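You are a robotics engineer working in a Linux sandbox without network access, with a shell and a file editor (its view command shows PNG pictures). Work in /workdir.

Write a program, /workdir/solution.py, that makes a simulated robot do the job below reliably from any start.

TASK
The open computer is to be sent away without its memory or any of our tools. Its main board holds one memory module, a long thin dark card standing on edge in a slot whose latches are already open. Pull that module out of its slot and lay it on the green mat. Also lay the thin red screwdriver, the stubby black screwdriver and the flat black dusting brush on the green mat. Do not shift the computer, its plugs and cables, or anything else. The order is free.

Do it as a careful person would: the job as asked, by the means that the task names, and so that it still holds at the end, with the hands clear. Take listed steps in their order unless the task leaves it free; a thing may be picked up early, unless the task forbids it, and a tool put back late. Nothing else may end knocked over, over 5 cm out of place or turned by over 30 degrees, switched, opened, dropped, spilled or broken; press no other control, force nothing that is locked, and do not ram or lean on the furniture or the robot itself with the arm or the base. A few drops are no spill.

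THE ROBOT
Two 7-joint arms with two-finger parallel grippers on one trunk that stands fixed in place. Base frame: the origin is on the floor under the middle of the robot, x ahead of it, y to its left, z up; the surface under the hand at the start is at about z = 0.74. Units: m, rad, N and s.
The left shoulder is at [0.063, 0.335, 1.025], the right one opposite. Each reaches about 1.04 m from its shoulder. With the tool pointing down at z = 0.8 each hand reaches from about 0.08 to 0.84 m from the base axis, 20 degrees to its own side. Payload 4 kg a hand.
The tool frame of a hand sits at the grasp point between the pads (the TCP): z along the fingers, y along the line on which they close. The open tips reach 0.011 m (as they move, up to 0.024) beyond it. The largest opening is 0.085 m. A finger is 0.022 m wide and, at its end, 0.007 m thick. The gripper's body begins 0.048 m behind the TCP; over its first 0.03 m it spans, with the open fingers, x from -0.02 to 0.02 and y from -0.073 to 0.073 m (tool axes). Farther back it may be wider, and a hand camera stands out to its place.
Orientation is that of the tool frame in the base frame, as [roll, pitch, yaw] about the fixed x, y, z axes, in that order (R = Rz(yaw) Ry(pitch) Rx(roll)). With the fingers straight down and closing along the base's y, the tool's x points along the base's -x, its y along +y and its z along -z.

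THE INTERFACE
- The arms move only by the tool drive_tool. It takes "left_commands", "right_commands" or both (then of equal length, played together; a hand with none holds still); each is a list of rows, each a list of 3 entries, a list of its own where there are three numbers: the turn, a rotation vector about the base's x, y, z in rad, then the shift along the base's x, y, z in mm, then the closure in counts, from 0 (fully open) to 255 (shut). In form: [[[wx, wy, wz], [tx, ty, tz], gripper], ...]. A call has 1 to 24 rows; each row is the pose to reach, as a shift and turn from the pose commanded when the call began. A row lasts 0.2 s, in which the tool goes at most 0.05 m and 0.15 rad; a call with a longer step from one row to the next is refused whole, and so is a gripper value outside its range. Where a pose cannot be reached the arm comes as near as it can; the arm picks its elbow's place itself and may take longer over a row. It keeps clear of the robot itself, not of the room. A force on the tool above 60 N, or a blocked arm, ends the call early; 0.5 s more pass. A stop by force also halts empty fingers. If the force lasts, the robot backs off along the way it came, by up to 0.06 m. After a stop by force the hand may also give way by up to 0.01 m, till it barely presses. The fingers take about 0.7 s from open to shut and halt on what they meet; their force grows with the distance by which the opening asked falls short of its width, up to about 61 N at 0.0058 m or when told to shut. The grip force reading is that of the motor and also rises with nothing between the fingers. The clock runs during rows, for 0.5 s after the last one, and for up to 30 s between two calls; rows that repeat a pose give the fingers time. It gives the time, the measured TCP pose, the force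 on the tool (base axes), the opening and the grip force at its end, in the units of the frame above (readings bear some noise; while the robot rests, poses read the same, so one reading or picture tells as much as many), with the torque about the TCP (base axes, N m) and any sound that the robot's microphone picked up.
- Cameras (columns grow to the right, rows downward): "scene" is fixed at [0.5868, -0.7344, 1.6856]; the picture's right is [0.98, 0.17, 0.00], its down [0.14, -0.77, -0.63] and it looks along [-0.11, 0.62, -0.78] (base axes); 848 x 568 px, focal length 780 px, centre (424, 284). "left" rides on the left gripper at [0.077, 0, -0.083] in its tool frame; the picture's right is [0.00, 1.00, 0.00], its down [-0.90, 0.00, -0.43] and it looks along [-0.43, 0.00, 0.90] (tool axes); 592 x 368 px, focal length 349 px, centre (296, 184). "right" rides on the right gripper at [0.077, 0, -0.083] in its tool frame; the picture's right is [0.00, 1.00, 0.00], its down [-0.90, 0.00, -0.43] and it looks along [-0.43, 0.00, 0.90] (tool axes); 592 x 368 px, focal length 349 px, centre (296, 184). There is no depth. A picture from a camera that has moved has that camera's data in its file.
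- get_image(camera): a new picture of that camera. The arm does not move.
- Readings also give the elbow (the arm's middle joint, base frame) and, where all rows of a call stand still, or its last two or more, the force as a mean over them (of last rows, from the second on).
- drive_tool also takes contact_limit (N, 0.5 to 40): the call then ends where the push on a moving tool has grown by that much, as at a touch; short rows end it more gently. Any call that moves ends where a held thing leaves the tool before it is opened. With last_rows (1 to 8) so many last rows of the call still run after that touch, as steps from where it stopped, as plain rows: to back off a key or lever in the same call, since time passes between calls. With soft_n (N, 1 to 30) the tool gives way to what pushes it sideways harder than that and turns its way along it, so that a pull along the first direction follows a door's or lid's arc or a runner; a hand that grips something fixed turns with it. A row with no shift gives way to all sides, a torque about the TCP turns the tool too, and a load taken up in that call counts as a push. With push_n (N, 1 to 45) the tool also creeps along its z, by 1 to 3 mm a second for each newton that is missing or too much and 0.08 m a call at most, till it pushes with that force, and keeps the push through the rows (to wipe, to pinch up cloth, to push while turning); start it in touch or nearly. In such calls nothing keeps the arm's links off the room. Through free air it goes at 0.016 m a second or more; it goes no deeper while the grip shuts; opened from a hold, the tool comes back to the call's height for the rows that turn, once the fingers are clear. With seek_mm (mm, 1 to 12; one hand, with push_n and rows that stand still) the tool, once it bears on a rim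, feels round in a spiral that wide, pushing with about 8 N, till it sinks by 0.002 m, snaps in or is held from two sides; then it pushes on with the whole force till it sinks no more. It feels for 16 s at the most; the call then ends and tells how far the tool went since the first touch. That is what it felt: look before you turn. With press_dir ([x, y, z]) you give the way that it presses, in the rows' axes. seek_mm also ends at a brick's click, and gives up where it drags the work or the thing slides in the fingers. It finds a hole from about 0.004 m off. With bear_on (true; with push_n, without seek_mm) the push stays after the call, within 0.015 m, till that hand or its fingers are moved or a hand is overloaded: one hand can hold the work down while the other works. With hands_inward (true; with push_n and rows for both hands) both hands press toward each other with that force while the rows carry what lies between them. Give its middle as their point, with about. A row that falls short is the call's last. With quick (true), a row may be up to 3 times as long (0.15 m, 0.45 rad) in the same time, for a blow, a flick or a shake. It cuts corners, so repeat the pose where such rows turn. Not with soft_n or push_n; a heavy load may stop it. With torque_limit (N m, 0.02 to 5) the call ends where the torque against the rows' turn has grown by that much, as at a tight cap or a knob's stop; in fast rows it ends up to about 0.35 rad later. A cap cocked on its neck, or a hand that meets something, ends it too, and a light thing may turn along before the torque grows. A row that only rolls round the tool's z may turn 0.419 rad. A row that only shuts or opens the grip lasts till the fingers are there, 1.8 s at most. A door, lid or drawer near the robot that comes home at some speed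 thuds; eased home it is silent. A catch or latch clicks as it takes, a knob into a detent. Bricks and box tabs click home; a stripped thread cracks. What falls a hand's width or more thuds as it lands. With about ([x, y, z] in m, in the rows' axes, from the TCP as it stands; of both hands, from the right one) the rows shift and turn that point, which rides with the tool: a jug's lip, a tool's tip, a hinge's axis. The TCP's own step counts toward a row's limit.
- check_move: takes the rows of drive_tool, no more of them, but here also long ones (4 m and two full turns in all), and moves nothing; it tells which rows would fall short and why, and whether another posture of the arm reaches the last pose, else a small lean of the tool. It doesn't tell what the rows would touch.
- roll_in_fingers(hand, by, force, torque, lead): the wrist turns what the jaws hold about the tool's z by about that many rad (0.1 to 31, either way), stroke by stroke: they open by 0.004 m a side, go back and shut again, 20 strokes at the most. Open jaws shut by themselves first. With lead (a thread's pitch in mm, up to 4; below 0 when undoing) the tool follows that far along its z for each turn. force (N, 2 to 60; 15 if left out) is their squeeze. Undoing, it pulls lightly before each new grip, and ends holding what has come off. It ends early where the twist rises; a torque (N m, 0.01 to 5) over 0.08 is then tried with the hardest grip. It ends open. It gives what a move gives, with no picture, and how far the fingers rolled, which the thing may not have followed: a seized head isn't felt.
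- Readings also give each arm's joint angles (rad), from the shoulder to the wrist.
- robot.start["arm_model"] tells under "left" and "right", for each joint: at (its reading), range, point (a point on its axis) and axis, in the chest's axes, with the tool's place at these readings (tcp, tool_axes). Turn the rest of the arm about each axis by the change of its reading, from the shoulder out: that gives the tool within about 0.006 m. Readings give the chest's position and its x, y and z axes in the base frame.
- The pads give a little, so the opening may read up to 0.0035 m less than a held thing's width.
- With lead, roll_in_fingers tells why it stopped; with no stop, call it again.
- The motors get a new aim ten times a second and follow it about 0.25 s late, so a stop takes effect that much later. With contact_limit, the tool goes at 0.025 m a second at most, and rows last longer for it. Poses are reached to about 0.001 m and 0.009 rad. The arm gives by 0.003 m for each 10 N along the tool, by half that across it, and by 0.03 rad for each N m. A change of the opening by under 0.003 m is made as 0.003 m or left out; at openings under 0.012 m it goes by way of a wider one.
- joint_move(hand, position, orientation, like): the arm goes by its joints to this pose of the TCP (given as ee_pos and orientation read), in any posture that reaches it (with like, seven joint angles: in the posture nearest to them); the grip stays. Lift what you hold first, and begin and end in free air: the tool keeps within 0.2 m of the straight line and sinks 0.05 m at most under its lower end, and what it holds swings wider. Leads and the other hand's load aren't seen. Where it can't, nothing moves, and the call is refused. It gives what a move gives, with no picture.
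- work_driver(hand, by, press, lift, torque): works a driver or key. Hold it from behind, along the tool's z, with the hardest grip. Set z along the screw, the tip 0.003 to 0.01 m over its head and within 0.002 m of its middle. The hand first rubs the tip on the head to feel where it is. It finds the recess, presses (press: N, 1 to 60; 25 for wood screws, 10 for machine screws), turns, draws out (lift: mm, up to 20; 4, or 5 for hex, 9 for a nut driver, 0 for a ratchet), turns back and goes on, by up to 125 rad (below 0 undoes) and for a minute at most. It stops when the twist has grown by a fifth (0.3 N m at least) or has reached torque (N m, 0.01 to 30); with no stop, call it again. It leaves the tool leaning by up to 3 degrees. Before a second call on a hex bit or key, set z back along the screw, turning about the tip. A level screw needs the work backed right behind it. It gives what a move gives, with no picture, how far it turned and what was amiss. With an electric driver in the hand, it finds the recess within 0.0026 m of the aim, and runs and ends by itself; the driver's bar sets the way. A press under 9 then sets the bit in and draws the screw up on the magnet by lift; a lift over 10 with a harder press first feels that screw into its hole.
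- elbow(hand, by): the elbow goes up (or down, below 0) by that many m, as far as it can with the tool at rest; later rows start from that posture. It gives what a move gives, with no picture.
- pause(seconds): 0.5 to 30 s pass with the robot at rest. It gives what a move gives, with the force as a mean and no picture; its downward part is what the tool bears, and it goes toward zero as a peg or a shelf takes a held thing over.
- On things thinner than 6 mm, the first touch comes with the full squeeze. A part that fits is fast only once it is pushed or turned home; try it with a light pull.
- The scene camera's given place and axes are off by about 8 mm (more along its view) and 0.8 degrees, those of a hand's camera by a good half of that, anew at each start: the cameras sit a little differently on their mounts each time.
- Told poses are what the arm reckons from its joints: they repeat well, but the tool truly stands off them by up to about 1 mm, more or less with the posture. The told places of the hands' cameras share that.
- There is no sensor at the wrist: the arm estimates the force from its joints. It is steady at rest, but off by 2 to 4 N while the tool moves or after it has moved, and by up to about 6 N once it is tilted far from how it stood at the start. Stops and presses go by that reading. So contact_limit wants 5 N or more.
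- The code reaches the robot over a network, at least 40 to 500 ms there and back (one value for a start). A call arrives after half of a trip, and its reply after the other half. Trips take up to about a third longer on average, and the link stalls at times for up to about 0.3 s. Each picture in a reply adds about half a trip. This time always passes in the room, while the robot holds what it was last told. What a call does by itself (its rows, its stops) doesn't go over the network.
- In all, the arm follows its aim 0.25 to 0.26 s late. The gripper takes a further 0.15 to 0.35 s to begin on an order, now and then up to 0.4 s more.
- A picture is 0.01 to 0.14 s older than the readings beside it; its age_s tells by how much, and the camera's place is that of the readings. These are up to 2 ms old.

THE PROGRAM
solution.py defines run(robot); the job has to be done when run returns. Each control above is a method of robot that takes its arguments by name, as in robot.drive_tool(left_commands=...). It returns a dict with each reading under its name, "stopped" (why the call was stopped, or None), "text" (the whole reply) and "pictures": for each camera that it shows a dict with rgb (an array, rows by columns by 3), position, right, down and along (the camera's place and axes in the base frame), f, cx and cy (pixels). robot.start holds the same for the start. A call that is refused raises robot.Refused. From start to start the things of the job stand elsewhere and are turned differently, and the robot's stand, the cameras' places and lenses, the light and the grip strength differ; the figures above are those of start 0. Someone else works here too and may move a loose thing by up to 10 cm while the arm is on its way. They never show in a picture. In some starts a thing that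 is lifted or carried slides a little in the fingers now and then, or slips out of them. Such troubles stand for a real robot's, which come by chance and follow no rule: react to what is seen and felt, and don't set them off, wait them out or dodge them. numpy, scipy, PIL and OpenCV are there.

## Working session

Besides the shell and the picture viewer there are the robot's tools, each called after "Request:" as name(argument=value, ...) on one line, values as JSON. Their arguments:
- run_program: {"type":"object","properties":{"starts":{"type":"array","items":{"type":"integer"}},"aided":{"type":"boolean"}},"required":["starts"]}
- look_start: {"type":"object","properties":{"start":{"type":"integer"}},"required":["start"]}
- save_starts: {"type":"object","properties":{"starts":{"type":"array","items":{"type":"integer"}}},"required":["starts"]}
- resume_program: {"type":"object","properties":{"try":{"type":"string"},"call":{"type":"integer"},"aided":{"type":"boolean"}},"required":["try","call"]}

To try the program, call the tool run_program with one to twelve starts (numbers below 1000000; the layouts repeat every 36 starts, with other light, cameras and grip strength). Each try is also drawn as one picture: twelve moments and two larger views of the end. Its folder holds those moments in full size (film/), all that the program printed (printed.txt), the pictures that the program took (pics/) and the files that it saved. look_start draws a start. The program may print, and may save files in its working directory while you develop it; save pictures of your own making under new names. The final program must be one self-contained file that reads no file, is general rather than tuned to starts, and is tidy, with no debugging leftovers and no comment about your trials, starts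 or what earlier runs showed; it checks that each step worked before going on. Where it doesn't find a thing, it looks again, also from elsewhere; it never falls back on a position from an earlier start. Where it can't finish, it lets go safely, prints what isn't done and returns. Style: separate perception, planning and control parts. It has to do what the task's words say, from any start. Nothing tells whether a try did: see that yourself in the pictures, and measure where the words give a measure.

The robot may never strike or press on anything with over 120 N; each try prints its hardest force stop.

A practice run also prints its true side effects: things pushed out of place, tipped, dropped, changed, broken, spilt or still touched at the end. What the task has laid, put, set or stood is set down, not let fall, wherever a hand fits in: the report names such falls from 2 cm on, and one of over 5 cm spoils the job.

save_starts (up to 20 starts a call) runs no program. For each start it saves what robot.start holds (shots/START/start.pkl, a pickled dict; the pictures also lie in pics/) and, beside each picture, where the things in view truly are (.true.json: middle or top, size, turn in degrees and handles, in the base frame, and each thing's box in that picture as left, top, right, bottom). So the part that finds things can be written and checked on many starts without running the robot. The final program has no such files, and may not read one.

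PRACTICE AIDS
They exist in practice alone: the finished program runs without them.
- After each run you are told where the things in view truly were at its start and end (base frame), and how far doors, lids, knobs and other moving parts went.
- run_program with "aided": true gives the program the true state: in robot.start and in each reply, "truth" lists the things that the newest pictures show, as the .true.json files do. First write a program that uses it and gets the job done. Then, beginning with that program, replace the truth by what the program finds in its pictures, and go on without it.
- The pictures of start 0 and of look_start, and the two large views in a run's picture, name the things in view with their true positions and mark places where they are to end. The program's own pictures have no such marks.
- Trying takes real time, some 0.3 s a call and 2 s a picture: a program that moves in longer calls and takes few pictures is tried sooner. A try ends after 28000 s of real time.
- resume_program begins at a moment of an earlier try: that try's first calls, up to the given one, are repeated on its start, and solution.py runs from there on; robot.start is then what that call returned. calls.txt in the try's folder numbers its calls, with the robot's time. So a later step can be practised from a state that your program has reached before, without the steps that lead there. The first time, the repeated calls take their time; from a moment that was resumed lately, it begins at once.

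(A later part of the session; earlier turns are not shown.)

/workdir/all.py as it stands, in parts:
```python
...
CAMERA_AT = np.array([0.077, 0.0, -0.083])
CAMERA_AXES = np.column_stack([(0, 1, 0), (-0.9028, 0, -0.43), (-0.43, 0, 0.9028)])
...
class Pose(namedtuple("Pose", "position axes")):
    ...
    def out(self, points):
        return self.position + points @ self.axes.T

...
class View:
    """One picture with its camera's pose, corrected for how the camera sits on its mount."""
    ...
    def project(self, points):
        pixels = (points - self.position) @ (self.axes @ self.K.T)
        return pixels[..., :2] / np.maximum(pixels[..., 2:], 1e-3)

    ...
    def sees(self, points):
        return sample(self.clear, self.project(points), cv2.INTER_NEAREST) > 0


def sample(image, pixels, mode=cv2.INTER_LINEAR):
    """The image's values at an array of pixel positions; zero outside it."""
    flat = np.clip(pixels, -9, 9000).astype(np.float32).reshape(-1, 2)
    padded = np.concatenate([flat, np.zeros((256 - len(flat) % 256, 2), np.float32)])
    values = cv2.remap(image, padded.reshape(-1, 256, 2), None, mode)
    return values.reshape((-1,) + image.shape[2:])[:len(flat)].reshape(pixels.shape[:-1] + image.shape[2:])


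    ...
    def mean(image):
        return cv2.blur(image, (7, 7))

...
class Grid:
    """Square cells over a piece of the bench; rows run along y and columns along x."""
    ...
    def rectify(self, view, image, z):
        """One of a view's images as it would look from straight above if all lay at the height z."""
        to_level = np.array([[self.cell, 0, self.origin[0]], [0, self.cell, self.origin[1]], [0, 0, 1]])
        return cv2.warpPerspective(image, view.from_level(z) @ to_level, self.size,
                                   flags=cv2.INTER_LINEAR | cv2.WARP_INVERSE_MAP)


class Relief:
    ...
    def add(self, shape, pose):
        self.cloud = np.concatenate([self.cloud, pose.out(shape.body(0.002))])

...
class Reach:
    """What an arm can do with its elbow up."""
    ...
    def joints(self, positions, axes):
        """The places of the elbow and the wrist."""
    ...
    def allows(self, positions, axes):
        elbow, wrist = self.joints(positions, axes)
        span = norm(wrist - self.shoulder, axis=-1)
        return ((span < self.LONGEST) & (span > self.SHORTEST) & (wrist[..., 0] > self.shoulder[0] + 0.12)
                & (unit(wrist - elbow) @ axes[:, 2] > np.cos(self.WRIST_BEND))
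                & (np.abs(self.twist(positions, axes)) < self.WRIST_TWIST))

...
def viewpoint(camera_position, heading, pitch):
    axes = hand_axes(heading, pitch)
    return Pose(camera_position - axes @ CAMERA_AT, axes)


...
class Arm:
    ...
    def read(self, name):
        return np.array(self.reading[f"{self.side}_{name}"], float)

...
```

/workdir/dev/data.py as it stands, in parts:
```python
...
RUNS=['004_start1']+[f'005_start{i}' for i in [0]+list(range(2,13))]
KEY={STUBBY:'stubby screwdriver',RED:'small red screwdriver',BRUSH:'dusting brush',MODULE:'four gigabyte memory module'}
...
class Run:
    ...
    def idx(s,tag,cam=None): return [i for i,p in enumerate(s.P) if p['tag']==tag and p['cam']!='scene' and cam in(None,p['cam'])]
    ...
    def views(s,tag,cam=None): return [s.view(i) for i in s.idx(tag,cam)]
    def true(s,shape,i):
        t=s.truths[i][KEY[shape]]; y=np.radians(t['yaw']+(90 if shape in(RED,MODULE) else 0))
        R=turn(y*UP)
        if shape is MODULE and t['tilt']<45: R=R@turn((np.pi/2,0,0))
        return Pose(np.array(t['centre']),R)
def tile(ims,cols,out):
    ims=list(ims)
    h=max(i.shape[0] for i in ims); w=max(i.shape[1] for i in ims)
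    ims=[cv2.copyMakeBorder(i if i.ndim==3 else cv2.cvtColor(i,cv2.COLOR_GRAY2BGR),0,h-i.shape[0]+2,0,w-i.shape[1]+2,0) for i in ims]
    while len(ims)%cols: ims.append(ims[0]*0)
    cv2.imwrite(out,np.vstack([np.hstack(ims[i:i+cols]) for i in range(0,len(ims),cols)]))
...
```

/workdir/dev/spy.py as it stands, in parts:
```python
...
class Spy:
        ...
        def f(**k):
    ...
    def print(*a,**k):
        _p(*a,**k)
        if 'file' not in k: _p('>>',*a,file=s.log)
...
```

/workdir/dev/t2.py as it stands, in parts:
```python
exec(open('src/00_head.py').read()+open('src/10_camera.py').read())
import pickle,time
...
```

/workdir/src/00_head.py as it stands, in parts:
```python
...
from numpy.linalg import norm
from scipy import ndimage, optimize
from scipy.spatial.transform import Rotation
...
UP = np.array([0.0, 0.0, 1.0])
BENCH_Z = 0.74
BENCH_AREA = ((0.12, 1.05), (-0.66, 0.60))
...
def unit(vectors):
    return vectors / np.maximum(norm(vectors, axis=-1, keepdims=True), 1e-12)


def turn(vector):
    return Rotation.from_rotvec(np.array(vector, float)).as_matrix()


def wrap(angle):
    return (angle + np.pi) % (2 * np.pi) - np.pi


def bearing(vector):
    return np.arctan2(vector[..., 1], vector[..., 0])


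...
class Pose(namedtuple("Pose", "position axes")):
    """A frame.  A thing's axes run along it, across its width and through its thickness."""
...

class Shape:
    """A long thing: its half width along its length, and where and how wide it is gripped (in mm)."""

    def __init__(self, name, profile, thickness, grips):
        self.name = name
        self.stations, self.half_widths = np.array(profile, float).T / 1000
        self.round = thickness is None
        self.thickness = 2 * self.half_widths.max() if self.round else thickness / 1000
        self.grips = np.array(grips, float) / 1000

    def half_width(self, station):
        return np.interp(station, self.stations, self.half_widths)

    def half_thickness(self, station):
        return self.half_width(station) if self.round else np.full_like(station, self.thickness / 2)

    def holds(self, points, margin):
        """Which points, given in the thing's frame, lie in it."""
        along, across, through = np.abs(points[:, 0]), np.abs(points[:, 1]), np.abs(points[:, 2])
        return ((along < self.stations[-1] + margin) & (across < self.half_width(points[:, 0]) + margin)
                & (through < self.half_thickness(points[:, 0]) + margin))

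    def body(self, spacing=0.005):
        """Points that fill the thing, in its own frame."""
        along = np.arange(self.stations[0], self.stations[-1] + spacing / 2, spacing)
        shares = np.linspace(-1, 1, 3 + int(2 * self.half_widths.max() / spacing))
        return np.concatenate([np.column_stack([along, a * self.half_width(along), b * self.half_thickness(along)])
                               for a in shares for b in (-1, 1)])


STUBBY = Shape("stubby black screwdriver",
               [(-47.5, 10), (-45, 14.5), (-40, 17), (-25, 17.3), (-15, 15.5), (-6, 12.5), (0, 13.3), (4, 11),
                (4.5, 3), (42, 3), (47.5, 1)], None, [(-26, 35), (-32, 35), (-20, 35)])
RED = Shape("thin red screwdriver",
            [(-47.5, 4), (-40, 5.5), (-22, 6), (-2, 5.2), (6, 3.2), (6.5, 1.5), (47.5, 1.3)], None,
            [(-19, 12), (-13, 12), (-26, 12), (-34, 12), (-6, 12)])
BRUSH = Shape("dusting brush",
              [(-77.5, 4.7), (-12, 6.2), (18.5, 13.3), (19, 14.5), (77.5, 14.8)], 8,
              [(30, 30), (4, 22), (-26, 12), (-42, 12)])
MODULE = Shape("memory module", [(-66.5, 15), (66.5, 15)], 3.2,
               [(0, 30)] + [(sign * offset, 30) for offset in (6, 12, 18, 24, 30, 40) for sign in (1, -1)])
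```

View /workdir/dev/a.png

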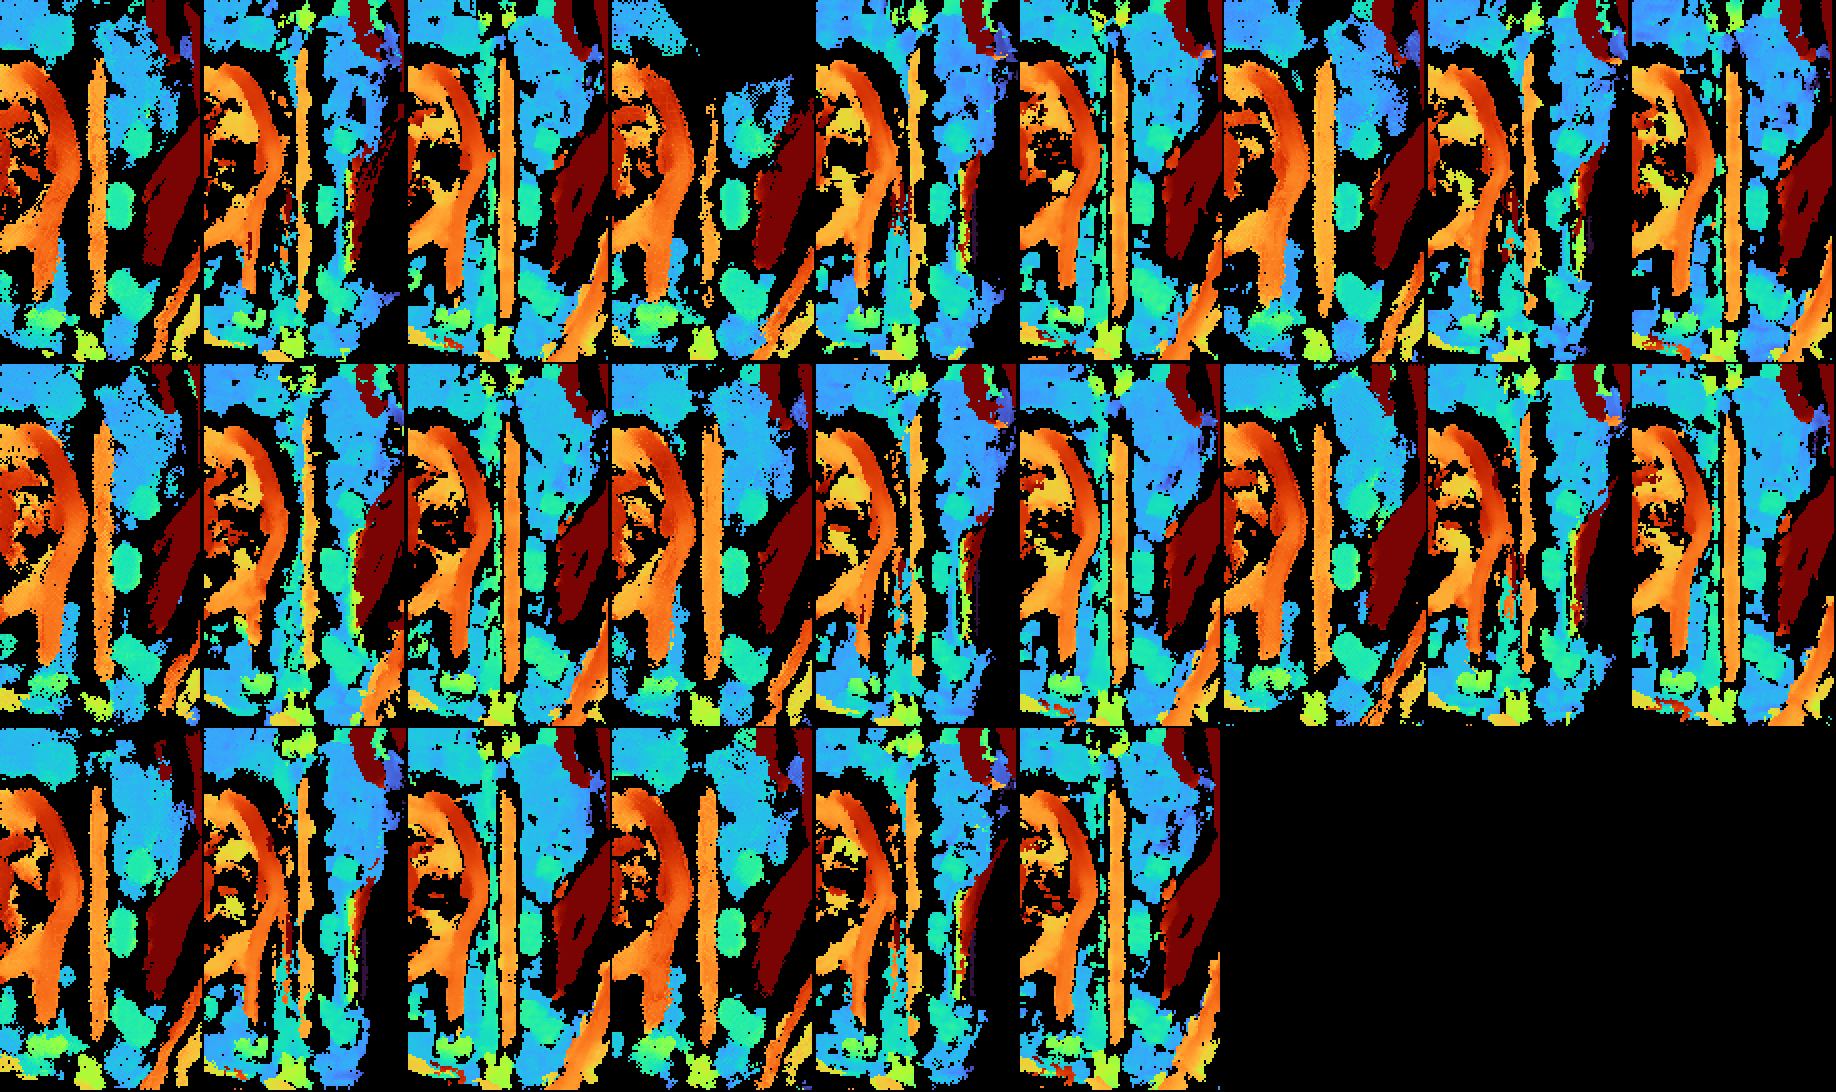

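```bash
cd /workdir && python - <<'EOF'
s=open('src/00_head.py').read()
i=s.index('class Shape:')
s=s[:i]+'''class Shape:
    """A long thing, in mm: its half width along its length, and where and how wide it is gripped.

    The patches are the stretches of it that look darker than their surroundings when the colour
    channels are mixed by the tint.
    """

    def __init__(self, name, profile, thickness, grips, patches, tint=(-0.4, 1.2, 0.2)):
        self.name = name
        self.stations, self.half_widths = np.array(profile, float).T / 1000
        self.round = thickness is None
        self.thickness = 2 * self.half_widths.max() if self.round else thickness / 1000
        self.grips = np.array(grips, float) / 1000
        self.patches = np.array(patches, float) / 1000
        self.tint = np.array(tint, np.float32)

    def half_width(self, station):
        return np.interp(station, self.stations, self.half_widths)

    def half_thickness(self, station):
        return self.half_width(station) if self.round else np.full_like(station, self.thickness / 2)

    def holds(self, points, margin):
        """Which points, given in the thing's frame, lie in it."""
        along, across, through = np.abs(points[:, 0]), np.abs(points[:, 1]), np.abs(points[:, 2])
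        return ((along < self.stations[-1] + margin) & (across < self.half_width(points[:, 0]) + margin)
                & (through < self.half_thickness(points[:, 0]) + margin))

    def body(self, spacing=0.005):
        """Points that fill the thing, in its own frame."""
        along = np.arange(self.stations[0], self.stations[-1] + spacing / 2, spacing)
        shares = np.linspace(-1, 1, 3 + int(2 * self.half_widths.max() / spacing))
        return np.concatenate([np.column_stack([along, a * self.half_width(along), b * self.half_thickness(along)])
                               for a in shares for b in (-1, 1)])


STUBBY = Shape("stubby black screwdriver",
               [(-47, 4), (-45, 11), (-40, 16.4), (-36, 17.2), (-25, 17), (-15, 15.5), (-6, 12.3), (1, 13.6),
                (4.5, 11.5), (6, 6), (6.1, 3), (42, 2.7), (47, 1)],
               None, [(-26, 35), (-32, 35), (-20, 35)], [(-47, 6), (33, 46)])
RED = Shape("thin red screwdriver",  # its handle looks alike from both ends, so either end may bear the shaft
            [(-69, 1.3), (-26.3, 1.5), (-26.2, 4.1), (-18, 5.5), (0, 6), (18, 5.5), (26.2, 4.1), (26.3, 1.5),
             (69, 1.3)],
            None, [(0, 12), (7, 12), (-7, 12), (14, 12), (-14, 12)], [(-26.2, 26.2)], tint=(-0.5, 0.5, 0.0))
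BRUSH = Shape("dusting brush",
              [(-77, 4.5), (-12, 6.2), (15.5, 13.2), (18.9, 12), (19.1, 14.5), (77, 14.8)],
              8, [(30, 30), (4, 22), (-26, 12), (-42, 12)], [(-77, 18.9), (43, 72.5)])
MODULE = Shape("memory module", [(-66.5, 15), (66.5, 15)],
               3.2, [(offset, 30) for offset in (0, 6, -6, 12, -12, 18, -18, 24, -24, 30, -30, 40, -40)],
               [(-66.5, 66.5)])


'''
open('src/00_head.py','w').write(s)
EOF
cat > src/30_find.py <<'EOF'
# ======================================================================
# Perception: finding the things
# ======================================================================

Sighting = namedtuple("Sighting", "score pose")


def area_around(point, radius):
    return tuple((middle - radius, middle + radius) for middle in point[:2])


def place_stencil(grid, levels, layers, spots, weights, count):
    """The level poses at which weighted spots gather the most from a stack of maps, the best first.

    Spots are complex numbers x + iy.  Complex weights and maps are directions, which turn with the spots.
    """
    size = [fft.next_fast_len(n + int(np.abs(spots).max() / grid.cell)) for n in grid.shape]
    spectra = fft.fft2(np.array(layers, np.complex64), size)
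    best, best_z, best_yaw = np.zeros((3,) + grid.shape, np.float32)
    for yaw in np.linspace(0, 2 * np.pi, 4 * int(np.abs(spots).max() / grid.cell + 1), endpoint=False):
        spin = np.exp(1j * yaw)
        cells = np.round(spots * spin / grid.cell)
        stencil = np.zeros(size, np.complex64)
        np.add.at(stencil, (cells.imag.astype(int), cells.real.astype(int)),
                  weights * spin if np.iscomplexobj(weights) else weights)
        gathered = fft.ifft2(spectra * fft.fft2(stencil).conj()).real[:, :grid.shape[0], :grid.shape[1]]
        most = gathered.max(axis=0)
        better = most > best
        best[better], best_z[better], best_yaw[better] = most[better], levels[gathered[:, better].argmax(axis=0)], yaw
    rows, columns = np.nonzero((best == ndimage.maximum_filter(best, 9)) & (best > 0.05))
    return [Sighting(best[cell], Pose(grid.points(*cell, best_z[cell]), turn(best_yaw[cell] * UP)))
            for cell in sorted(zip(rows, columns), key=lambda cell: -best[cell])[:count]]


class Outline:
    """Finds a lying thing by the edges of its patches in one or more views."""

    def __init__(self, shape, views):
        self.shape, self.views = shape, views
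        self.shades = [view.tone @ shape.tint for view in views]
        spots, normals = [], []
        for low, high in shape.patches:
            along = np.linspace(low, high, 200)
            side = along - 1j * shape.half_width(along)
            loop = np.concatenate([side, side[::-1].conj(), side[:1]])
            way = np.concatenate([[0], np.cumsum(np.abs(np.diff(loop)))])
            marks = np.arange(0.001, way[-1] - 0.001, 0.0025)
            tangents = np.interp(marks + 0.0005, way, loop) - np.interp(marks - 0.0005, way, loop)
            spots.append(np.interp(marks, way, loop))
            normals.append(-1j * tangents / np.abs(tangents))
        self.spots, self.normals = np.concatenate(spots), np.concatenate(normals)
        along, across = self.spots.real, self.spots.imag
        self.depths = shape.half_thickness(along)
        if shape.round:
            self.depths = np.sqrt(np.maximum(self.depths ** 2 - across ** 2, 0))
        inner = (along > shape.patches.min() + 0.001) & (along < shape.patches.max() - 0.001)
        self.on_top = inner & (np.abs(self.normals.real) > 0.9) & (not shape.round)

    def edges(self, view, positions, axes):
        """The outline as a view sees it in each of several poses: its points and outward directions."""
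        along, across, through = np.moveaxis(axes[:, None], -1, 0)
        sight = unit(positions - view.position)[:, None]
        if self.shape.round:
            across = unit(np.cross(along, sight))
            through = np.cross(along, across)
        points = positions[:, None] + self.spots.real[:, None] * along + self.spots.imag[:, None] * across
        outward = self.normals.real[:, None] * along + self.normals.imag[:, None] * across
        upper = self.on_top | (((points - view.position) * outward).sum(axis=-1) > 0)
        return points + np.where(upper, self.depths, -self.depths)[..., None] * through, outward

    def scores(self, positions, axes, gap):
        """For each pose, how much of the outline is darker inside than outside, up to 1."""
        total, seen = 0, 0
        for view, shade in zip(self.views, self.shades):
            points, outward = self.edges(view, positions, axes)
            visible = view.sees(points)
            if visible.any():
                step = max(gap, norm(positions[0] - view.position) / view.f) * outward
                contrast = sample(shade, view.project(points + step)) - sample(shade, view.project(points - step))
                total += visible * contrast / (np.abs(contrast) + 0.05)
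            seen += visible
        return (total / np.maximum(seen, min(len(self.views), 3))).mean(axis=1)

    def refine(self, pose, free=(1, 1, 1, 1, 1)):
        """The best fit near a pose; free tells which of x, y, z, heading and slope may change."""
        swing = 1 / np.abs(self.spots).max()
        random = np.random.default_rng(0)
        for spread in np.geomspace(0.003, 0.0003, 14):
            steps = random.normal(size=(48, 5)) * spread * (1, 1, 2, swing, swing) * free
            steps[0] = 0

            def moved(by):
                turns = Rotation.from_rotvec(by[..., 3:4] * UP + by[..., 4:5] * pose.axes[:, 1])
                return Pose(pose.position + by[..., :3], turns.as_matrix() @ pose.axes)

            scores = self.scores(*moved(steps), max(spread, 0.001))
            pose = moved(steps[np.argsort(-scores)[:5]].mean(axis=0))
        return Sighting(self.scores(pose.position[None], pose.axes[None], 0.0012)[0], pose)

    def search(self, area, count=6):
        """The likeliest places of the thing in an area, the best first."""
        grid = Grid(area, 0.003)
        levels = np.arange(BENCH_Z + self.shape.thickness / 2 + 0.002, TOP_Z, 0.009)
        shades = [cv2.GaussianBlur(shade, (0, 0), 1.2) for shade in self.shades]
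        layers = []
        for z in levels:
            total, seen = 0, 0
            for view, shade in zip(self.views, shades):
                visible = cv2.erode(grid.rectify(view, view.clear, z), np.ones((5, 5), np.uint8))
                along_y, along_x = np.gradient(grid.rectify(view, shade, z))
                slope = along_x + 1j * along_y
                total, seen = total + visible * slope / (np.abs(slope) + 0.02), seen + visible
            layers.append(total / np.maximum(seen, 3))
        rough = place_stencil(grid, levels, layers, self.spots, self.normals / len(self.spots), count)
        return sorted((self.refine(found.pose) for found in rough), key=lambda found: -found.score)


EOF
sed -i 's/from scipy import ndimage, optimize/from scipy import fft, ndimage, optimize/; s/^BENCH_Z = 0.74/BENCH_Z, TOP_Z = 0.74, 0.945/' src/00_head.py
cat > dev/f1.py <<'EOF'
from data import *
cv2.setNumThreads(1)
def err(s,p,th):
    c=th.position-0.0213*th.axes[:,0]*(s is RED)
    dy=wrap(bearing(p.axes[:,0])-bearing(th.axes[:,0]))
    if s in(RED,MODULE): dy=wrap(2*dy)/2
    return f"{((p.position-c)*1000).round(1)} yaw {np.degrees(dy):.1f} slope {np.degrees(np.arcsin(p.axes[2,0])):.1f}",c
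if __name__=='__main__':
  for run in RUNS[int(sys.argv[1])::2]:
    r=Run(run); V=r.views('survey')
    for s in(BRUSH,STUBBY,RED):
        t=time.time(); F=Outline(s,V).search(BENCH_AREA); t1=time.time(); th=r.true(s,13); e,c=err(s,F[0].pose,th)
        o=[f for f in F if norm(f.pose.position-c)>0.012]
        I=r.idx('close '+s.name)[:4]; th=r.true(s,I[-1])
        G=Outline(s,[r.view(i) for i in I]).search(area_around(th.position,0.18)); e2,c=err(s,G[0].pose,th); o2=[f for f in G if norm(f.pose.position-c)>0.012]
        print(run[4:],s.name[:6],f'{F[0].score:.2f}',e,'| 2nd',o and f'{o[0].score:.2f} {o[0].pose.position.round(2)}','|| close',f'{G[0].score:.2f}',e2,o2 and f'{o2[0].score:.2f}',f't {t1-t:.0f} {time.time()-t1:.0f}',flush=True)
EOF
cd dev; export OMP_NUM_THREADS=1; (python f1.py 0 > o0 & python f1.py 1 >o1; wait); cat o0 o1 | sort -k2,2 -s
```

```text
start1 dustin 0.84 [-1.5  0.2 -0.9] yaw 0.5 slope -1.2 | 2nd 0.43 [0.67 0.36 0.75] || close 0.86 [-1.  -0.1 -0.5] yaw 0.6 slope -1.5 0.32 t 11 2
start2 dustin 0.79 [ 0.4  1.7 -0.4] yaw -0.5 slope -0.9 | 2nd 0.43 [0.57 0.36 0.75] || close 0.76 [ 0.3  2.  -1.5] yaw -0.3 slope -2.8 0.32 t 11 2
start4 dustin 0.79 [-0.2  0.2 -0.2] yaw 0.5 slope -0.3 | 2nd 0.43 [0.63 0.36 0.75] || close 0.78 [-0.3 -0.2 -0.9] yaw 0.3 slope -1.8 0.33 t 11 2
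start6 dustin 0.66 [-0.5 -0.5  0.1] yaw 0.7 slope -0.6 | 2nd 0.44 [0.62 0.36 0.75] || close 0.77 [-0.3 -0.8  0.8] yaw 0.3 slope -0.5 0.39 t 11 2
start8 dustin 0.84 [1.2 1.6 0.4] yaw -0.5 slope -1.6 | 2nd 0.44 [0.62 0.36 0.75] || close 0.85 [1.1 1.1 0.8] yaw -0.1 slope -1.4 0.38 t 11 2
start10 dustin 0.84 [-1.1  0.  -0.2] yaw -0.0 slope -0.1 | 2nd 0.40 [0.6  0.36 0.75] || close 0.86 [-0.7  0.1  0.4] yaw 0.0 slope -0.4 0.33 t 11 2
start12 dustin 0.81 [-1.2  0.3  0.5] yaw -0.3 slope -1.0 | 2nd 0.46 [0.67 0.41 0.75] || close 0.87 [-0.8  0.7 -0.9] yaw -0.1 slope -1.2 0.37 t 11 2
start0 dustin 0.75 [-0.4  0.2 -2.8] yaw -0.0 slope -1.2 | 2nd 0.43 [0.62 0.31 0.75] || close 0.79 [-0.2 -0.4 -1.7] yaw -0.3 slope -0.5 0.37 t 11 2
start3 dustin 0.80 [1.9 0.5 0.8] yaw -0.5 slope -0.8 | 2nd 0.42 [0.7  0.36 0.75] || close 0.81 [1.5 0.5 2.5] yaw -0.1 slope -1.3 0.33 t 12 2
start5 dustin 0.83 [ 0.4  0.  -0.9] yaw -0.1 slope -0.5 | 2nd 0.45 [0.63 0.36 0.75] || close 0.83 [0.  0.2 0.6] yaw -0.1 slope -0.4 0.32 t 12 2
start7 dustin 0.77 [-1.7 -1.1 -1. ] yaw -0.3 slope -0.4 | 2nd 0.44 [0.57 0.36 0.75] || close 0.79 [-1.4 -1.1 -0.2] yaw -0.2 slope -1.1 0.39 t 11 2
start9 dustin 0.83 [ 0.8  0.4 -1.1] yaw 0.3 slope -1.1 | 2nd 0.41 [0.52 0.36 0.75] || close 0.85 [0.5 0.6 0.3] yaw 0.2 slope -0.8 0.34 t 11 2
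start11 dustin 0.79 [-0.1 -0.1 -2.1] yaw -0.4 slope -0.6 | 2nd 0.43 [0.65 0.36 0.75] || close 0.80 [-0.4 -0.4  0.5] yaw -0.2 slope -0.3 0.33 t 12 2
start1 stubby 0.41 [ -2.6  -6.5 -17.9] yaw 1.6 slope 2.3 | 2nd 0.41 [ 0.37 -0.06  0.89] || close 0.74 [ 0.  -0.9 -0.3] yaw -0.2 slope -7.0 0.45 t 8 1
start2 stubby 0.69 [-0.1  0.2 -3.5] yaw -0.6 slope -6.4 | 2nd 0.40 [ 0.63 -0.16  0.91] || close 0.82 [ 0.1  0.8 -2. ] yaw -0.5 slope -5.4 0.50 t 8 1
start4 stubby 0.59 [-0.4  0.9 -2.9] yaw 0.3 slope -5.4 | 2nd 0.41 [ 0.63 -0.23  0.91] || close 0.70 [-0.3  0.5 -1.5] yaw -0.6 slope -4.1 0.47 t 8 1
start6 stubby 0.50 [ -2.4  -7.8 -17.6] yaw 2.9 slope 0.7 | 2nd 0.50 [ 0.43 -0.08  0.89] || close 0.84 [-0.2 -0.6 -0.3] yaw -1.1 slope -6.6 0.44 t 8 1
start8 stubby 0.55 [ -1.7  -8.  -17.8] yaw 4.3 slope 1.6 | 2nd 0.55 [ 0.43 -0.08  0.89] || close 0.84 [ 0.   0.9 -0.7] yaw -0.9 slope -6.0 0.45 t 8 1
start10 stubby 0.51 [ 0.2 -0.5 -0.8] yaw -1.5 slope -5.8 | 2nd 0.41 [ 0.53 -0.37  0.9 ] || close 0.64 [-0.3 -0.3 -1. ] yaw -1.1 slope -7.4 0.42 t 7 1
start12 stubby 0.45 [-41.3  -5.3  -7.1] yaw -175.7 slope -3.3 | 2nd 0.45 [ 0.37 -0.02  0.9 ] || close 0.71 [-0.9  0.  -0.8] yaw -0.5 slope -4.0 0.41 t 8 1
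start0 stubby 0.60 [ 0.   0.  -0.3] yaw -0.1 slope -6.3 | 2nd 0.38 [ 0.37 -0.17  0.9 ] || close 0.62 [-0.2  0.7 -2.9] yaw -0.7 slope -2.8 0.41 t 8 1
start3 stubby 0.69 [ 0.6  0.1 -1.8] yaw -0.3 slope -7.0 | 2nd 0.43 [ 0.53 -0.35  0.9 ] || close 0.83 [0.8 0.5 1.1] yaw -1.0 slope -5.9 0.43 t 8 1
start5 stubby 0.59 [-0.8  0.1 -3.8] yaw 0.6 slope -7.9 | 2nd 0.42 [ 0.67 -0.28  0.9 ] || close 0.72 [-0.8  0.5 -0.5] yaw 0.1 slope -4.0 0.40 t 8 1
start7 stubby 0.71 [-1.2 -1.1 -2.6] yaw -1.4 slope -5.6 | 2nd 0.40 [ 0.63 -0.18  0.91] || close 0.62 [-1.1 -0.5 -3.6] yaw -1.9 slope -5.5 0.40 t 7 1
start9 stubby 0.65 [-0.7  0.6 -4.8] yaw -0.3 slope -7.3 | 2nd 0.42 [ 0.53 -0.38  0.9 ] || close 0.84 [-0.1  0.6 -1.3] yaw -1.0 slope -6.1 0.44 t 8 1
start11 stubby 0.42 [ 273.5 -117.4   -3.9] yaw 97.3 slope 1.6 | 2nd 0.42 [ 0.63 -0.17  0.91] || close 0.75 [ 0.   0.1 -1. ] yaw -1.0 slope -3.6 0.45 t 8 1
start1 thin r 0.70 [-0.8 -0.1  2.3] yaw -0.1 slope 0.6 | 2nd 0.44 [0.67 0.09 0.74] || close 0.77 [-0.8 -0.3  1. ] yaw -0.0 slope -2.4 0.39 t 5 1
start2 thin r 0.69 [0.2 0.9 0.5] yaw -0.0 slope -1.6 | 2nd 0.45 [0.67 0.09 0.75] || close 0.75 [0.6 1.  2.1] yaw 0.1 slope -1.8 0.35 t 5 1
start4 thin r 0.69 [-0.4  1.1  1.4] yaw -0.4 slope 0.2 | 2nd 0.44 [0.67 0.09 0.74] || close 0.75 [-0.3  0.8  0.5] yaw -0.1 slope -5.1 0.34 t 5 1
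start6 thin r 0.70 [-0.4 -0.6  1.4] yaw -0.2 slope -1.7 | 2nd 0.46 [0.72 0.09 0.74] || close 0.77 [-0.2 -1.1  2. ] yaw -0.1 slope -3.6 0.32 t 5 1
start8 thin r 0.69 [1.1 1.  0.6] yaw -0.1 slope -0.5 | 2nd 0.48 [0.72 0.09 0.75] || close 0.76 [0.9 1.2 2.8] yaw 0.0 slope -2.0 0.37 t 5 1
start10 thin r 0.70 [-0.6  0.1  1.8] yaw -1.1 slope -2.5 | 2nd 0.42 [0.62 0.09 0.74] || close 0.76 [-0.3 -0.   1.9] yaw 0.1 slope -1.0 0.43 t 5 1
start12 thin r 0.69 [-0.3  0.3  2.5] yaw -0.3 slope -1.1 | 2nd 0.51 [0.67 0.14 0.75] || close 0.76 [-0.5  0.4  1. ] yaw -0.2 slope -1.9 0.42 t 5 1
start0 thin r 0.70 [-0.8 -0.4  0.7] yaw -0.3 slope -1.4 | 2nd 0.52 [0.72 0.04 0.75] || close 0.76 [-0.9 -1.2  0.3] yaw -0.1 slope -3.7 0.35 t 5 1
start3 thin r 0.71 [1.2 0.5 1.8] yaw -0.4 slope -0.3 | 2nd 0.42 [0.62 0.09 0.75] || close 0.76 [ 1.6 -0.7  3.1] yaw -0.1 slope -1.8 0.43 t 5 1
start5 thin r 0.69 [-0.3 -0.7  1.2] yaw -0.1 slope -1.5 | 2nd 0.47 [0.72 0.09 0.74] || close 0.77 [-0.5 -0.8  2.6] yaw -0.1 slope 0.8 0.38 t 5 1
start7 thin r 0.68 [-1.3 -0.2  2.6] yaw -0.4 slope -1.9 | 2nd 0.44 [0.67 0.09 0.74] || close 0.75 [-2.1 -1.7  2.2] yaw -0.0 slope -0.8 0.36 t 5 1
start9 thin r 0.70 [0.4 0.6 1.1] yaw -1.1 slope -2.6 | 2nd 0.44 [0.62 0.09 0.74] || close 0.76 [0.5 1.  1.8] yaw 0.2 slope 0.1 0.43 t 5 1
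start11 thin r 0.70 [-0.3  0.5  0.6] yaw -0.2 slope 0.2 | 2nd 0.43 [0.67 0.09 0.74] || close 0.76 [-0.3  0.9  1.3] yaw -0.0 slope -4.7 0.39 t 5 1
```

```bash
cd /workdir && ls runs/005_start0; for s in 0 3 6 8; do echo start $s; grep -v "pic " runs/005_start$s/log.txt | sed -n '/===== thin red/,/===== memory/p' | sed -n '/^plan/,+8p' | sed 's/ q \[[^]]*\]//' | cut -c1-150; done; grep -h -A12 "===== thin red" runs/005_start*/log.txt | grep -c plan; for f in runs/005_start*/log.txt; do grep "^plan" $f | cut -c1-58 | tr '\n' '|'; echo; done; grep -B2 "stop pull" runs/005_start{6,8,10}/log.txt | sed 's/ q \[[^]]*\]//' | cut -c1-170
```

```text
calls.txt
clouds.pkl
film
film.png
log.txt
mounts.pkl
pics
pics.pkl
printed.txt
solution.py
start 0
plan right 1.87 1.25 pitch 10.0 [-0.017 -0.     0.02 ] 0.03 [0.656 0.148 0.748] 0.0
  258.4 drive r [0.4451, -0.2746, 0.9902] F [-0.5, -0.1, -0.1] op 0.0304 0.0   
  260.0 drive r [0.445, -0.2743, 0.8672] F [-0.3, -0.8, 0.6] op 0.0304 0.1   
  264.0 drive r [0.4446, -0.2735, 0.8266] F [-0.1, -0.7, 1.8] op 0.0304 0.1 {'contact_limit': 6} stopped in row 11 (right hand): the force on the tool
  265.1 drive r [0.4448, -0.2744, 0.8274] F [-0.1, -1.1, 0.5] op 0.0304 0.1   
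depth short [-0.0002 -0.0002  0.0005]
  266.9 drive r [0.4445, -0.2735, 0.8276] F [1.2, -1.9, -0.3] op 0.0125 60.9   
    TRUTH small red screwdriver [0.444, -0.258, 0.808] 0.0 2 [0.802, 0.815]
  270.5 drive r [0.4446, -0.2741, 0.8578] F [-0.6, -1.0, -2.1] op 0.0125 60.8   
start 3
plan left -0.44 0.0 pitch 0.0 [-0.019 -0.     0.018] 0.03 [0.68  0.276 0.748] 150.0
  272.6 drive l [0.3458, -0.2266, 0.9888] F [-0.7, 0.5, 0.2] op 0.03 0.0   
  274.3 drive l [0.3457, -0.2254, 0.8659] F [-0.6, -0.5, 1.1] op 0.03 0.0   
  278.1 drive l [0.3453, -0.226, 0.825] F [-0.2, 0.2, 2.5] op 0.03 0.0 {'contact_limit': 6}  
depth short [ 0.0003 -0.     -0.0004]
  280.5 drive l [0.3452, -0.2266, 0.826] F [-0.8, 0.5, 5.2] op 0.0125 51.4   
  285.1 drive l [0.344, -0.2253, 0.8537] F [-0.1, -0.9, -0.2] op 0.0125 50.5   
    TRUTH small red screwdriver [0.344, -0.206, 0.835] 0.0 0 [0.83, 0.841]
  288.3 drive l [0.344, -0.2256, 1.006] F [-0.6, 0.2, -0.1] op 0.0125 50.8   
start 6
plan left 0.03 0.49 pitch 5.0 [-0.017 -0.     0.019] 0.03 [0.736 0.3   0.748] 150.0
  249.5 drive l [0.445, -0.2231, 0.9908] F [0.9, -1.6, -0.2] op 0.0301 0.0   
  251.8 drive l [0.4442, -0.2238, 0.8655] F [-0.2, -0.5, -0.2] op 0.0301 0.1   
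  255.0 drive l [0.4453, -0.2242, 0.8257] F [0.3, 0.5, 1.5] op 0.0301 0.2 {'contact_limit': 6}  
depth short [ 0.0003 -0.0003 -0.0006]
  256.9 drive l [0.4472, -0.2238, 0.827] F [0.4, 1.0, 3.9] op 0.0125 52.9   
    TRUTH small red screwdriver [0.447, -0.208, 0.807] 0.0 0 [0.802, 0.813]
  260.2 drive l [0.445, -0.2246, 0.8545] F [-0.1, -0.3, 0.1] op 0.0125 52.8   
>> stop pull fell short
start 8
plan left 2.08 2.52 pitch 10.0 [-0.022 -0.     0.02 ] 0.03 [0.72  0.3   0.748] 150.0
  275.2 drive l [0.445, -0.2299, 0.9897] F [-0.9, 0.7, 0.5] op 0.0296 0.0   
  276.7 drive l [0.4451, -0.2293, 0.8675] F [-2.3, 1.8, 0.7] op 0.0296 0.1   
  279.7 drive l [0.4446, -0.2298, 0.8264] F [-1.5, 2.9, 5.9] op 0.0296 0.1 {'contact_limit': 6}  
depth short [-0.0004 -0.     -0.0005]
  281.7 drive l [0.4462, -0.231, 0.8299] F [-2.3, 0.8, 5.5] op 0.0116 50.9   
    TRUTH small red screwdriver [0.446, -0.207, 0.808] 2.0 19 [0.801, 0.815]
  284.8 drive l [0.4449, -0.2298, 0.8546] F [-1.1, 1.1, -0.5] op 0.0112 51.2   
>> stop pull fell short
1
plan right 2.08 1.67 pitch 10.0 [ 0.034 -0.     0.021] 0.0|plan left -0.4 0.0 pitch 0.0 [-0.026 -0.     0.012] 0.0530|plan right 1.87 1.25 pitch 10.0 [-0.017 -0.     0.02 ] 0.0|plan right 4.08 3.78 pitch 0.0 [ 0.04   0.024 -0.   ] 0.01|
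plan right 1.2 0.75 pitch 5.0 [0.032 0.    0.02 ] 0.048 [0|plan left 0.28 0.78 pitch 0.0 [-0.026  0.     0.012] 0.053|plan left -0.29 0.17 pitch 0.0 [-0.019 -0.     0.018] 0.03|plan left 3.01 3.36 pitch 0.0 [ 0.04   0.024 -0.   ] 0.010|
plan right 1.3 0.88 pitch -10.0 [ 0.034 -0.     0.021] 0.0|plan left -0.25 0.29 pitch 0.0 [-0.026  0.     0.012] 0.05|plan left 0.36 0.85 pitch 5.0 [-0.017 -0.     0.019] 0.03 |plan left 3.86 4.1 pitch 0.0 [ 0.04   0.024 -0.   ] 0.0102|
plan left -0.03 0.52 pitch -5.0 [ 0.032 -0.     0.02 ] 0.0|plan left 0.75 1.31 pitch -15.0 [ 0.036 -0.     0.022] 0.0|plan left -0.27 0.28 pitch 0.0 [-0.026  0.     0.012] 0.05|plan left -0.21 0.25 pitch 0.0 [-0.019 -0.     0.018] 0.03|plan left 3.52 3.85 pitch 0.0 [ 0.04   0.024 -0.   ] 0.010|
plan left 0.53 1.04 pitch 10.0 [0.034 0.    0.021] 0.048 [|plan left -0.31 0.14 pitch 0.0 [-0.026 -0.     0.012] 0.05|plan left 0.25 0.66 pitch 0.0 [-0.019 -0.     0.018] 0.03 |plan left 3.82 3.96 pitch 0.0 [ 0.04   0.024 -0.   ] 0.010|plan left 0.29 0.48 pitch 0.0 [ 0.006 -0.     0.022] 0.048|plan left 0.06 0.36 pitch 0.0 [0.006 0.    0.022] 0.048 [0|plan right 4.7 4.24 pitch 35.0 [0.002 0.    0.024] 0.048 [|
plan right 1.35 0.86 pitch -5.0 [0.028 0.    0.02 ] 0.048 |plan left 0.17 0.67 pitch 0.0 [-0.026  0.     0.012] 0.053|plan left -0.44 0.0 pitch 0.0 [-0.019 -0.     0.018] 0.03 |plan left 5.21 5.51 pitch -10.0 [ 0.034  0.026 -0.   ] 0.0|
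plan right 1.38 0.87 pitch -10.0 [0.034 0.    0.021] 0.048|plan left -0.35 0.1 pitch 0.0 [-0.026  0.     0.012] 0.053|plan left -0.13 0.33 pitch 0.0 [-0.013 -0.     0.018] 0.03|plan left 3.63 3.8 pitch 0.0 [ 0.04   0.024 -0.   ] 0.0102|
plan right 4.36 1.25 pitch 10.0 [ 0.034 -0.     0.021] 0.0|plan left -0.45 0.03 pitch 0.0 [-0.026  0.     0.012] 0.05|plan left 0.21 0.59 pitch 5.0 [-0.017 -0.     0.019] 0.03 |plan left 3.41 3.68 pitch 10.0 [ 0.028  0.026 -0.   ] 0.01|
plan right 2.21 1.33 pitch 15.0 [ 0.036 -0.     0.022] 0.0|plan left 0.09 0.61 pitch 0.0 [-0.026  0.     0.012] 0.053|plan left 0.03 0.49 pitch 5.0 [-0.017 -0.     0.019] 0.03 |plan left 4.14 4.11 pitch 10.0 [ 0.028  0.026 -0.   ] 0.01|
plan right 1.45 1.04 pitch -10.0 [0.034 0.    0.021] 0.048|plan left -0.45 0.07 pitch 0.0 [-0.026 -0.     0.012] 0.05|plan left -0.08 0.42 pitch 0.0 [-0.019 -0.     0.018] 0.03|plan left 3.91 4.21 pitch 0.0 [ 0.03   0.024 -0.   ] 0.010|
plan right 2.3 1.69 pitch 15.0 [ 0.036 -0.     0.022] 0.04|plan left -0.46 0.04 pitch 0.0 [-0.026  0.     0.012] 0.05|plan left 0.26 0.75 pitch 0.0 [-0.026  0.     0.012] 0.053|plan left 2.08 2.52 pitch 10.0 [-0.022 -0.     0.02 ] 0.03|plan left 5.32 5.19 pitch 10.0 [ 0.034  0.026 -0.   ] 0.01|
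plan right 0.45 0.06 pitch 0.0 [0.03 0.   0.02] 0.048 [0.5|plan left -0.4 0.13 pitch 0.0 [-0.026  0.     0.012] 0.053|plan left 0.13 0.62 pitch 0.0 [-0.034 -0.     0.018] 0.03 |plan left 3.22 3.57 pitch 0.0 [ 0.04   0.024 -0.   ] 0.010|
runs/005_start6/log.txt-    TRUTH small red screwdriver [0.447, -0.208, 0.807] 0.0 0 [0.802, 0.813]
runs/005_start6/log.txt-  260.2 drive l [0.445, -0.2246, 0.8545] F [-0.1, -0.3, 0.1] op 0.0125 52.8   
runs/005_start6/log.txt:>> stop pull fell short
--
runs/005_start8/log.txt-    TRUTH small red screwdriver [0.446, -0.207, 0.808] 2.0 19 [0.801, 0.815]
runs/005_start8/log.txt-  284.8 drive l [0.4449, -0.2298, 0.8546] F [-1.1, 1.1, -0.5] op 0.0112 51.2   
runs/005_start8/log.txt:>> stop pull fell short
--
runs/005_start10/log.txt-  pic 33 left
runs/005_start10/log.txt-  189.4 drive l [0.3565, -0.051, 0.9535] F [0.2, -0.6, -1.0] op 0.0356 43.5   
runs/005_start10/log.txt:>> stop pull fell short
```

```bash
cd /workdir && grep -v "pic " runs/005_start12/log.txt | sed -n '/===== dusting/,/===== stubby/p' | sed 's/ q \[[^]]*\]//' | cut -c1-170 | head -22;  grep -v "pic " runs/005_start8/log.txt | sed -n '/===== stubby/,/===== thin/p' | sed 's/ q \[[^]]*\]//' | cut -c1-170 | head -16; cd dev; cat > v5.py <<'EOF'
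from data import *
for run in RUNS:
    r=Run(run); C=pickle.load(open(f'/workdir/runs/{run}/clouds.pkl','rb')); th=r.true(RED,r.idx('close '+RED.name)[0]); c=th.out(np.array([-0.016,0,0]))
    o=[]
    for k in (RED.name,MODULE.name):
        p=C[k]; d=norm(p[:,:2]-c[:2],axis=1); q=p[(d<0.018)&(abs(p[:,0]-c[0])>0.011)]; o.append(np.median(q[:,2]))
    print(run,th.position,np.round(o,4),r.truths[20][KEY[RED]]['foot_top_z'],r.truths[20][KEY[RED]]['tilt'])
EOF
python v5.py
```

```text
===== dusting brush
  111.2 drive r [0.3303, -0.5504, 1.1203] F [0.4, -0.5, 0.2] op 0.0851 0.1   
  115.5 drive r [0.5514, -0.1022, 1.0125] F [0.3, -0.8, 2.3] op 0.0851 0.1   
  118.2 drive r [0.602, -0.1004, 1.0131] F [0.8, 0.7, 1.3] op 0.0851 0.0   
  120.3 drive r [0.6017, -0.05, 1.0125] F [0.2, -1.1, -1.0] op 0.0851 0.0   
  122.5 drive r [0.5511, -0.0504, 1.0125] F [0.4, -1.0, 1.0] op 0.0851 0.1   
  140.3 drive r [0.3298, -0.5506, 1.1202] F [1.9, 0.4, -1.0] op 0.0851 0.0   
plan left -0.03 0.52 pitch -5.0 [ 0.032 -0.     0.02 ] 0.048 [0.592 0.308 0.746] 135.0
  145.4 drive l [0.614, -0.0233, 0.991] F [-1.5, -1.2, 1.1] op 0.0483 0.0   
  147.3 drive l [0.6136, -0.0245, 0.9666] F [-0.8, -0.6, 1.1] op 0.0483 0.0   
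  151.1 drive l [0.6126, -0.0247, 0.9256] F [-2.2, -1.4, 1.7] op 0.0483 0.1 {'contact_limit': 6}  
depth short [-0.0006 -0.0006 -0.0019]
  153.3 drive l [0.6127, -0.0245, 0.9282] F [-1.3, 0.6, 7.6] op 0.0 30.8   
    TRUTH dusting brush [0.618, -0.12, 0.907] 95.0 0 [0.903, 0.911]
  157.3 drive l [0.6133, -0.0241, 0.9554] F [-2.3, -0.1, 1.3] op 0.0 31.3   
  159.8 pause r [0.3302, -0.5501, 1.1201] F [1.8, -0.6, -0.1] op 0.0851 0.1   
>> LOST dusting brush pull hand moved [ 0.    -0.     0.028] now [0.618, -0.12, 0.907] 95.0 0 [0.903, 0.911] by [ 0.002 -0.064  0.   ]
===== dusting brush
  167.0 drive l [0.3293, 0.5502, 1.1203] F [0.0, -2.0, 0.4] op 0.0 31.6   
  168.2 drive r [0.3301, -0.55, 1.1201] F [1.9, -0.7, 0.0] op 0.0851 0.2   
  172.2 drive r [0.552, -0.1616, 1.013] F [1.0, -1.2, 0.3] op 0.0851 0.1   
  175.2 drive r [0.6018, -0.1606, 1.0129] F [0.3, -2.3, 1.9] op 0.0851 0.1   
===== stubby black screwdriver
  148.5 drive r [0.655, 0.1329, 1.0001] F [-0.7, -1.3, -1.3] op 0.0476 0.1   
  150.1 drive r [0.6551, 0.1331, 0.9991] F [0.5, -0.3, -1.0] op 0.0852 0.1   
  153.8 drive r [0.3697, -0.12, 1.017] F [-1.3, 0.2, -1.2] op 0.0852 0.0   
  156.1 drive r [0.4182, -0.1198, 1.0176] F [0.4, -0.7, -1.6] op 0.0852 0.0   
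  158.0 drive r [0.4195, -0.0713, 1.0163] F [0.3, -0.5, -1.6] op 0.0852 0.1   
  159.9 drive r [0.3679, -0.0705, 1.0164] F [0.8, -0.8, -1.1] op 0.0852 0.1   
  175.3 drive r [0.3294, -0.5499, 1.1203] F [0.2, -0.4, -1.3] op 0.0852 0.0   
plan left -0.46 0.04 pitch 0.0 [-0.026  0.     0.012] 0.053000000000000005 [0.616 0.292 0.759] 45.0
  179.9 drive l [0.4046, -0.0698, 0.9902] F [-1.6, 1.3, 0.6] op 0.0532 0.0   
  181.4 drive l [0.4032, -0.0706, 0.9635] F [-0.4, 1.5, 0.4] op 0.0532 0.0   
    TRUTH stubby screwdriver [0.407, -0.091, 0.912] -7.0 5 [0.894, 0.929]
>> stubby black screwdriver MOVED [ 0.43  -0.07   0.911] [ 0.407 -0.091  0.912]
===== stubby black screwdriver
  186.7 drive l [0.3304, 0.5491, 1.1193] F [-1.0, 1.2, 0.2] op 0.0532 0.1   
  187.5 drive r [0.3297, -0.5497, 1.1201] F [-0.3, -0.5, -0.8] op 0.0852 0.2   
004_start1 [ 0.395 -0.208  0.807] [0.8008 0.8023] [0.802, 0.813] 0
005_start0 [ 0.445 -0.257  0.807] [0.8002 0.802 ] [0.802, 0.813] 0
005_start2 [ 0.395 -0.208  0.807] [0.801  0.8008] [0.802, 0.813] 0
005_start3 [ 0.345 -0.207  0.807] [0.8019 0.8031] [0.802, 0.813] 0
005_start4 [ 0.395 -0.208  0.807] [0.8003 0.8008] [0.802, 0.813] 0
005_start5 [ 0.445 -0.207  0.807] [0.8026 0.8018] [0.802, 0.813] 0
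005_start6 [ 0.445 -0.207  0.807] [0.8017 0.802 ] [0.802, 0.813] 0
005_start7 [ 0.395 -0.207  0.807] [0.802 0.802] [0.802, 0.813] 0
005_start8 [ 0.445 -0.208  0.807] [0.8021 0.8017] [0.802, 0.813] 0
005_start9 [ 0.345 -0.208  0.807] [0.8016 0.8021] [0.802, 0.813] 0
005_start10 [ 0.345 -0.208  0.807] [0.8019 0.8023] [0.802, 0.813] 0
005_start11 [ 0.395 -0.208  0.807] [0.801  0.8016] [0.802, 0.813] 0
005_start12 [ 0.395 -0.158  0.807] [0.8011 0.8   ] [0.802, 0.813] 0
```

```bash
cd /workdir/dev && cat > cov.py <<'EOF'
from data import *
A=[(0.36,0.30,1.27,-80,15),(0.46,0.34,1.26,-40,25),(0.58,0.30,1.24,0,20),(0.62,0.18,1.22,0,30),(0.50,0.20,1.15,40,10),(0.47,0.10,1.26,-40,25),(0.36,0.16,1.22,70,25)]
B=[(0.36,0.30,1.27,-80,15),(0.46,0.34,1.26,-40,25),(0.58,0.30,1.24,0,20),(0.62,0.18,1.22,0,30),(0.55,0.08,1.27,-20,20),(0.42,0.04,1.28,-10,10),(0.35,0.08,1.26,-60,20),(0.36,0.16,1.22,70,25),(0.50,0.20,1.15,40,10)]
ims=[]
for S in(A,B):
    V=[]
    for o in(1,-1):
        R=Reach(np.array([0.063,0.335*o,1.025]))
        for x,y,z,h,p in S:
            q=viewpoint(np.array([x,y*o,z]),np.radians(h)*o,np.radians(p)); ax=q.axes@CAMERA_AXES
            if o>0: print(x,y,R.allows(*q),norm(R.joints(*q)[1]-R.shoulder).round(3),q.position.round(2))
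            V.append(View(dict(rgb=np.zeros((368,592,3),np.uint8),f=349,cx=296,cy=184,position=q.out(CAMERA_AT),right=ax[:,0],down=ax[:,1],along=ax[:,2]),0.085,np.full(6,1e-6)))
    g=Grid(BENCH_AREA,0.003)
    for z in(0.91,0.78):
        c=sum(g.rectify(v,v.clear,z).astype(int) for v in V)
        im=cv2.applyColorMap(np.clip(c*28,0,255).astype(np.uint8),cv2.COLORMAP_TURBO)
        for b in(((0.25,-0.453),(0.748,0.03)),((0.46,-0.05),(1.0,0.39))):
            r,cc=g.cells(np.array(b)); cv2.rectangle(im,(cc[0],r[0]),(cc[1],r[1]),(255,255,255),1)
        for i in range(15,g.shape[0],22):
            for j in range(10,g.shape[1],22): cv2.putText(im,str(c[i,j]),(j-3,i+3),0,0.3,(0,0,0),1)
        ims.append(im)
tile(ims,4,'a.png')
EOF
python cov.py | tail -9
```

```text
0.36 0.3 True 0.53 [0.35 0.35 1.17]
0.46 0.34 True 0.502 [0.43 0.36 1.15]
0.58 0.3 True 0.545 [0.54 0.3  1.14]
0.62 0.18 True 0.539 [0.59 0.18 1.11]
0.55 0.08 True 0.59 [0.51 0.1  1.17]
0.42 0.04 True 0.592 [0.36 0.05 1.18]
0.35 0.08 True 0.488 [0.33 0.12 1.16]
0.36 0.16 True 0.55 [0.35 0.13 1.11]
0.5 0.2 True 0.527 [0.45 0.16 1.05]
```

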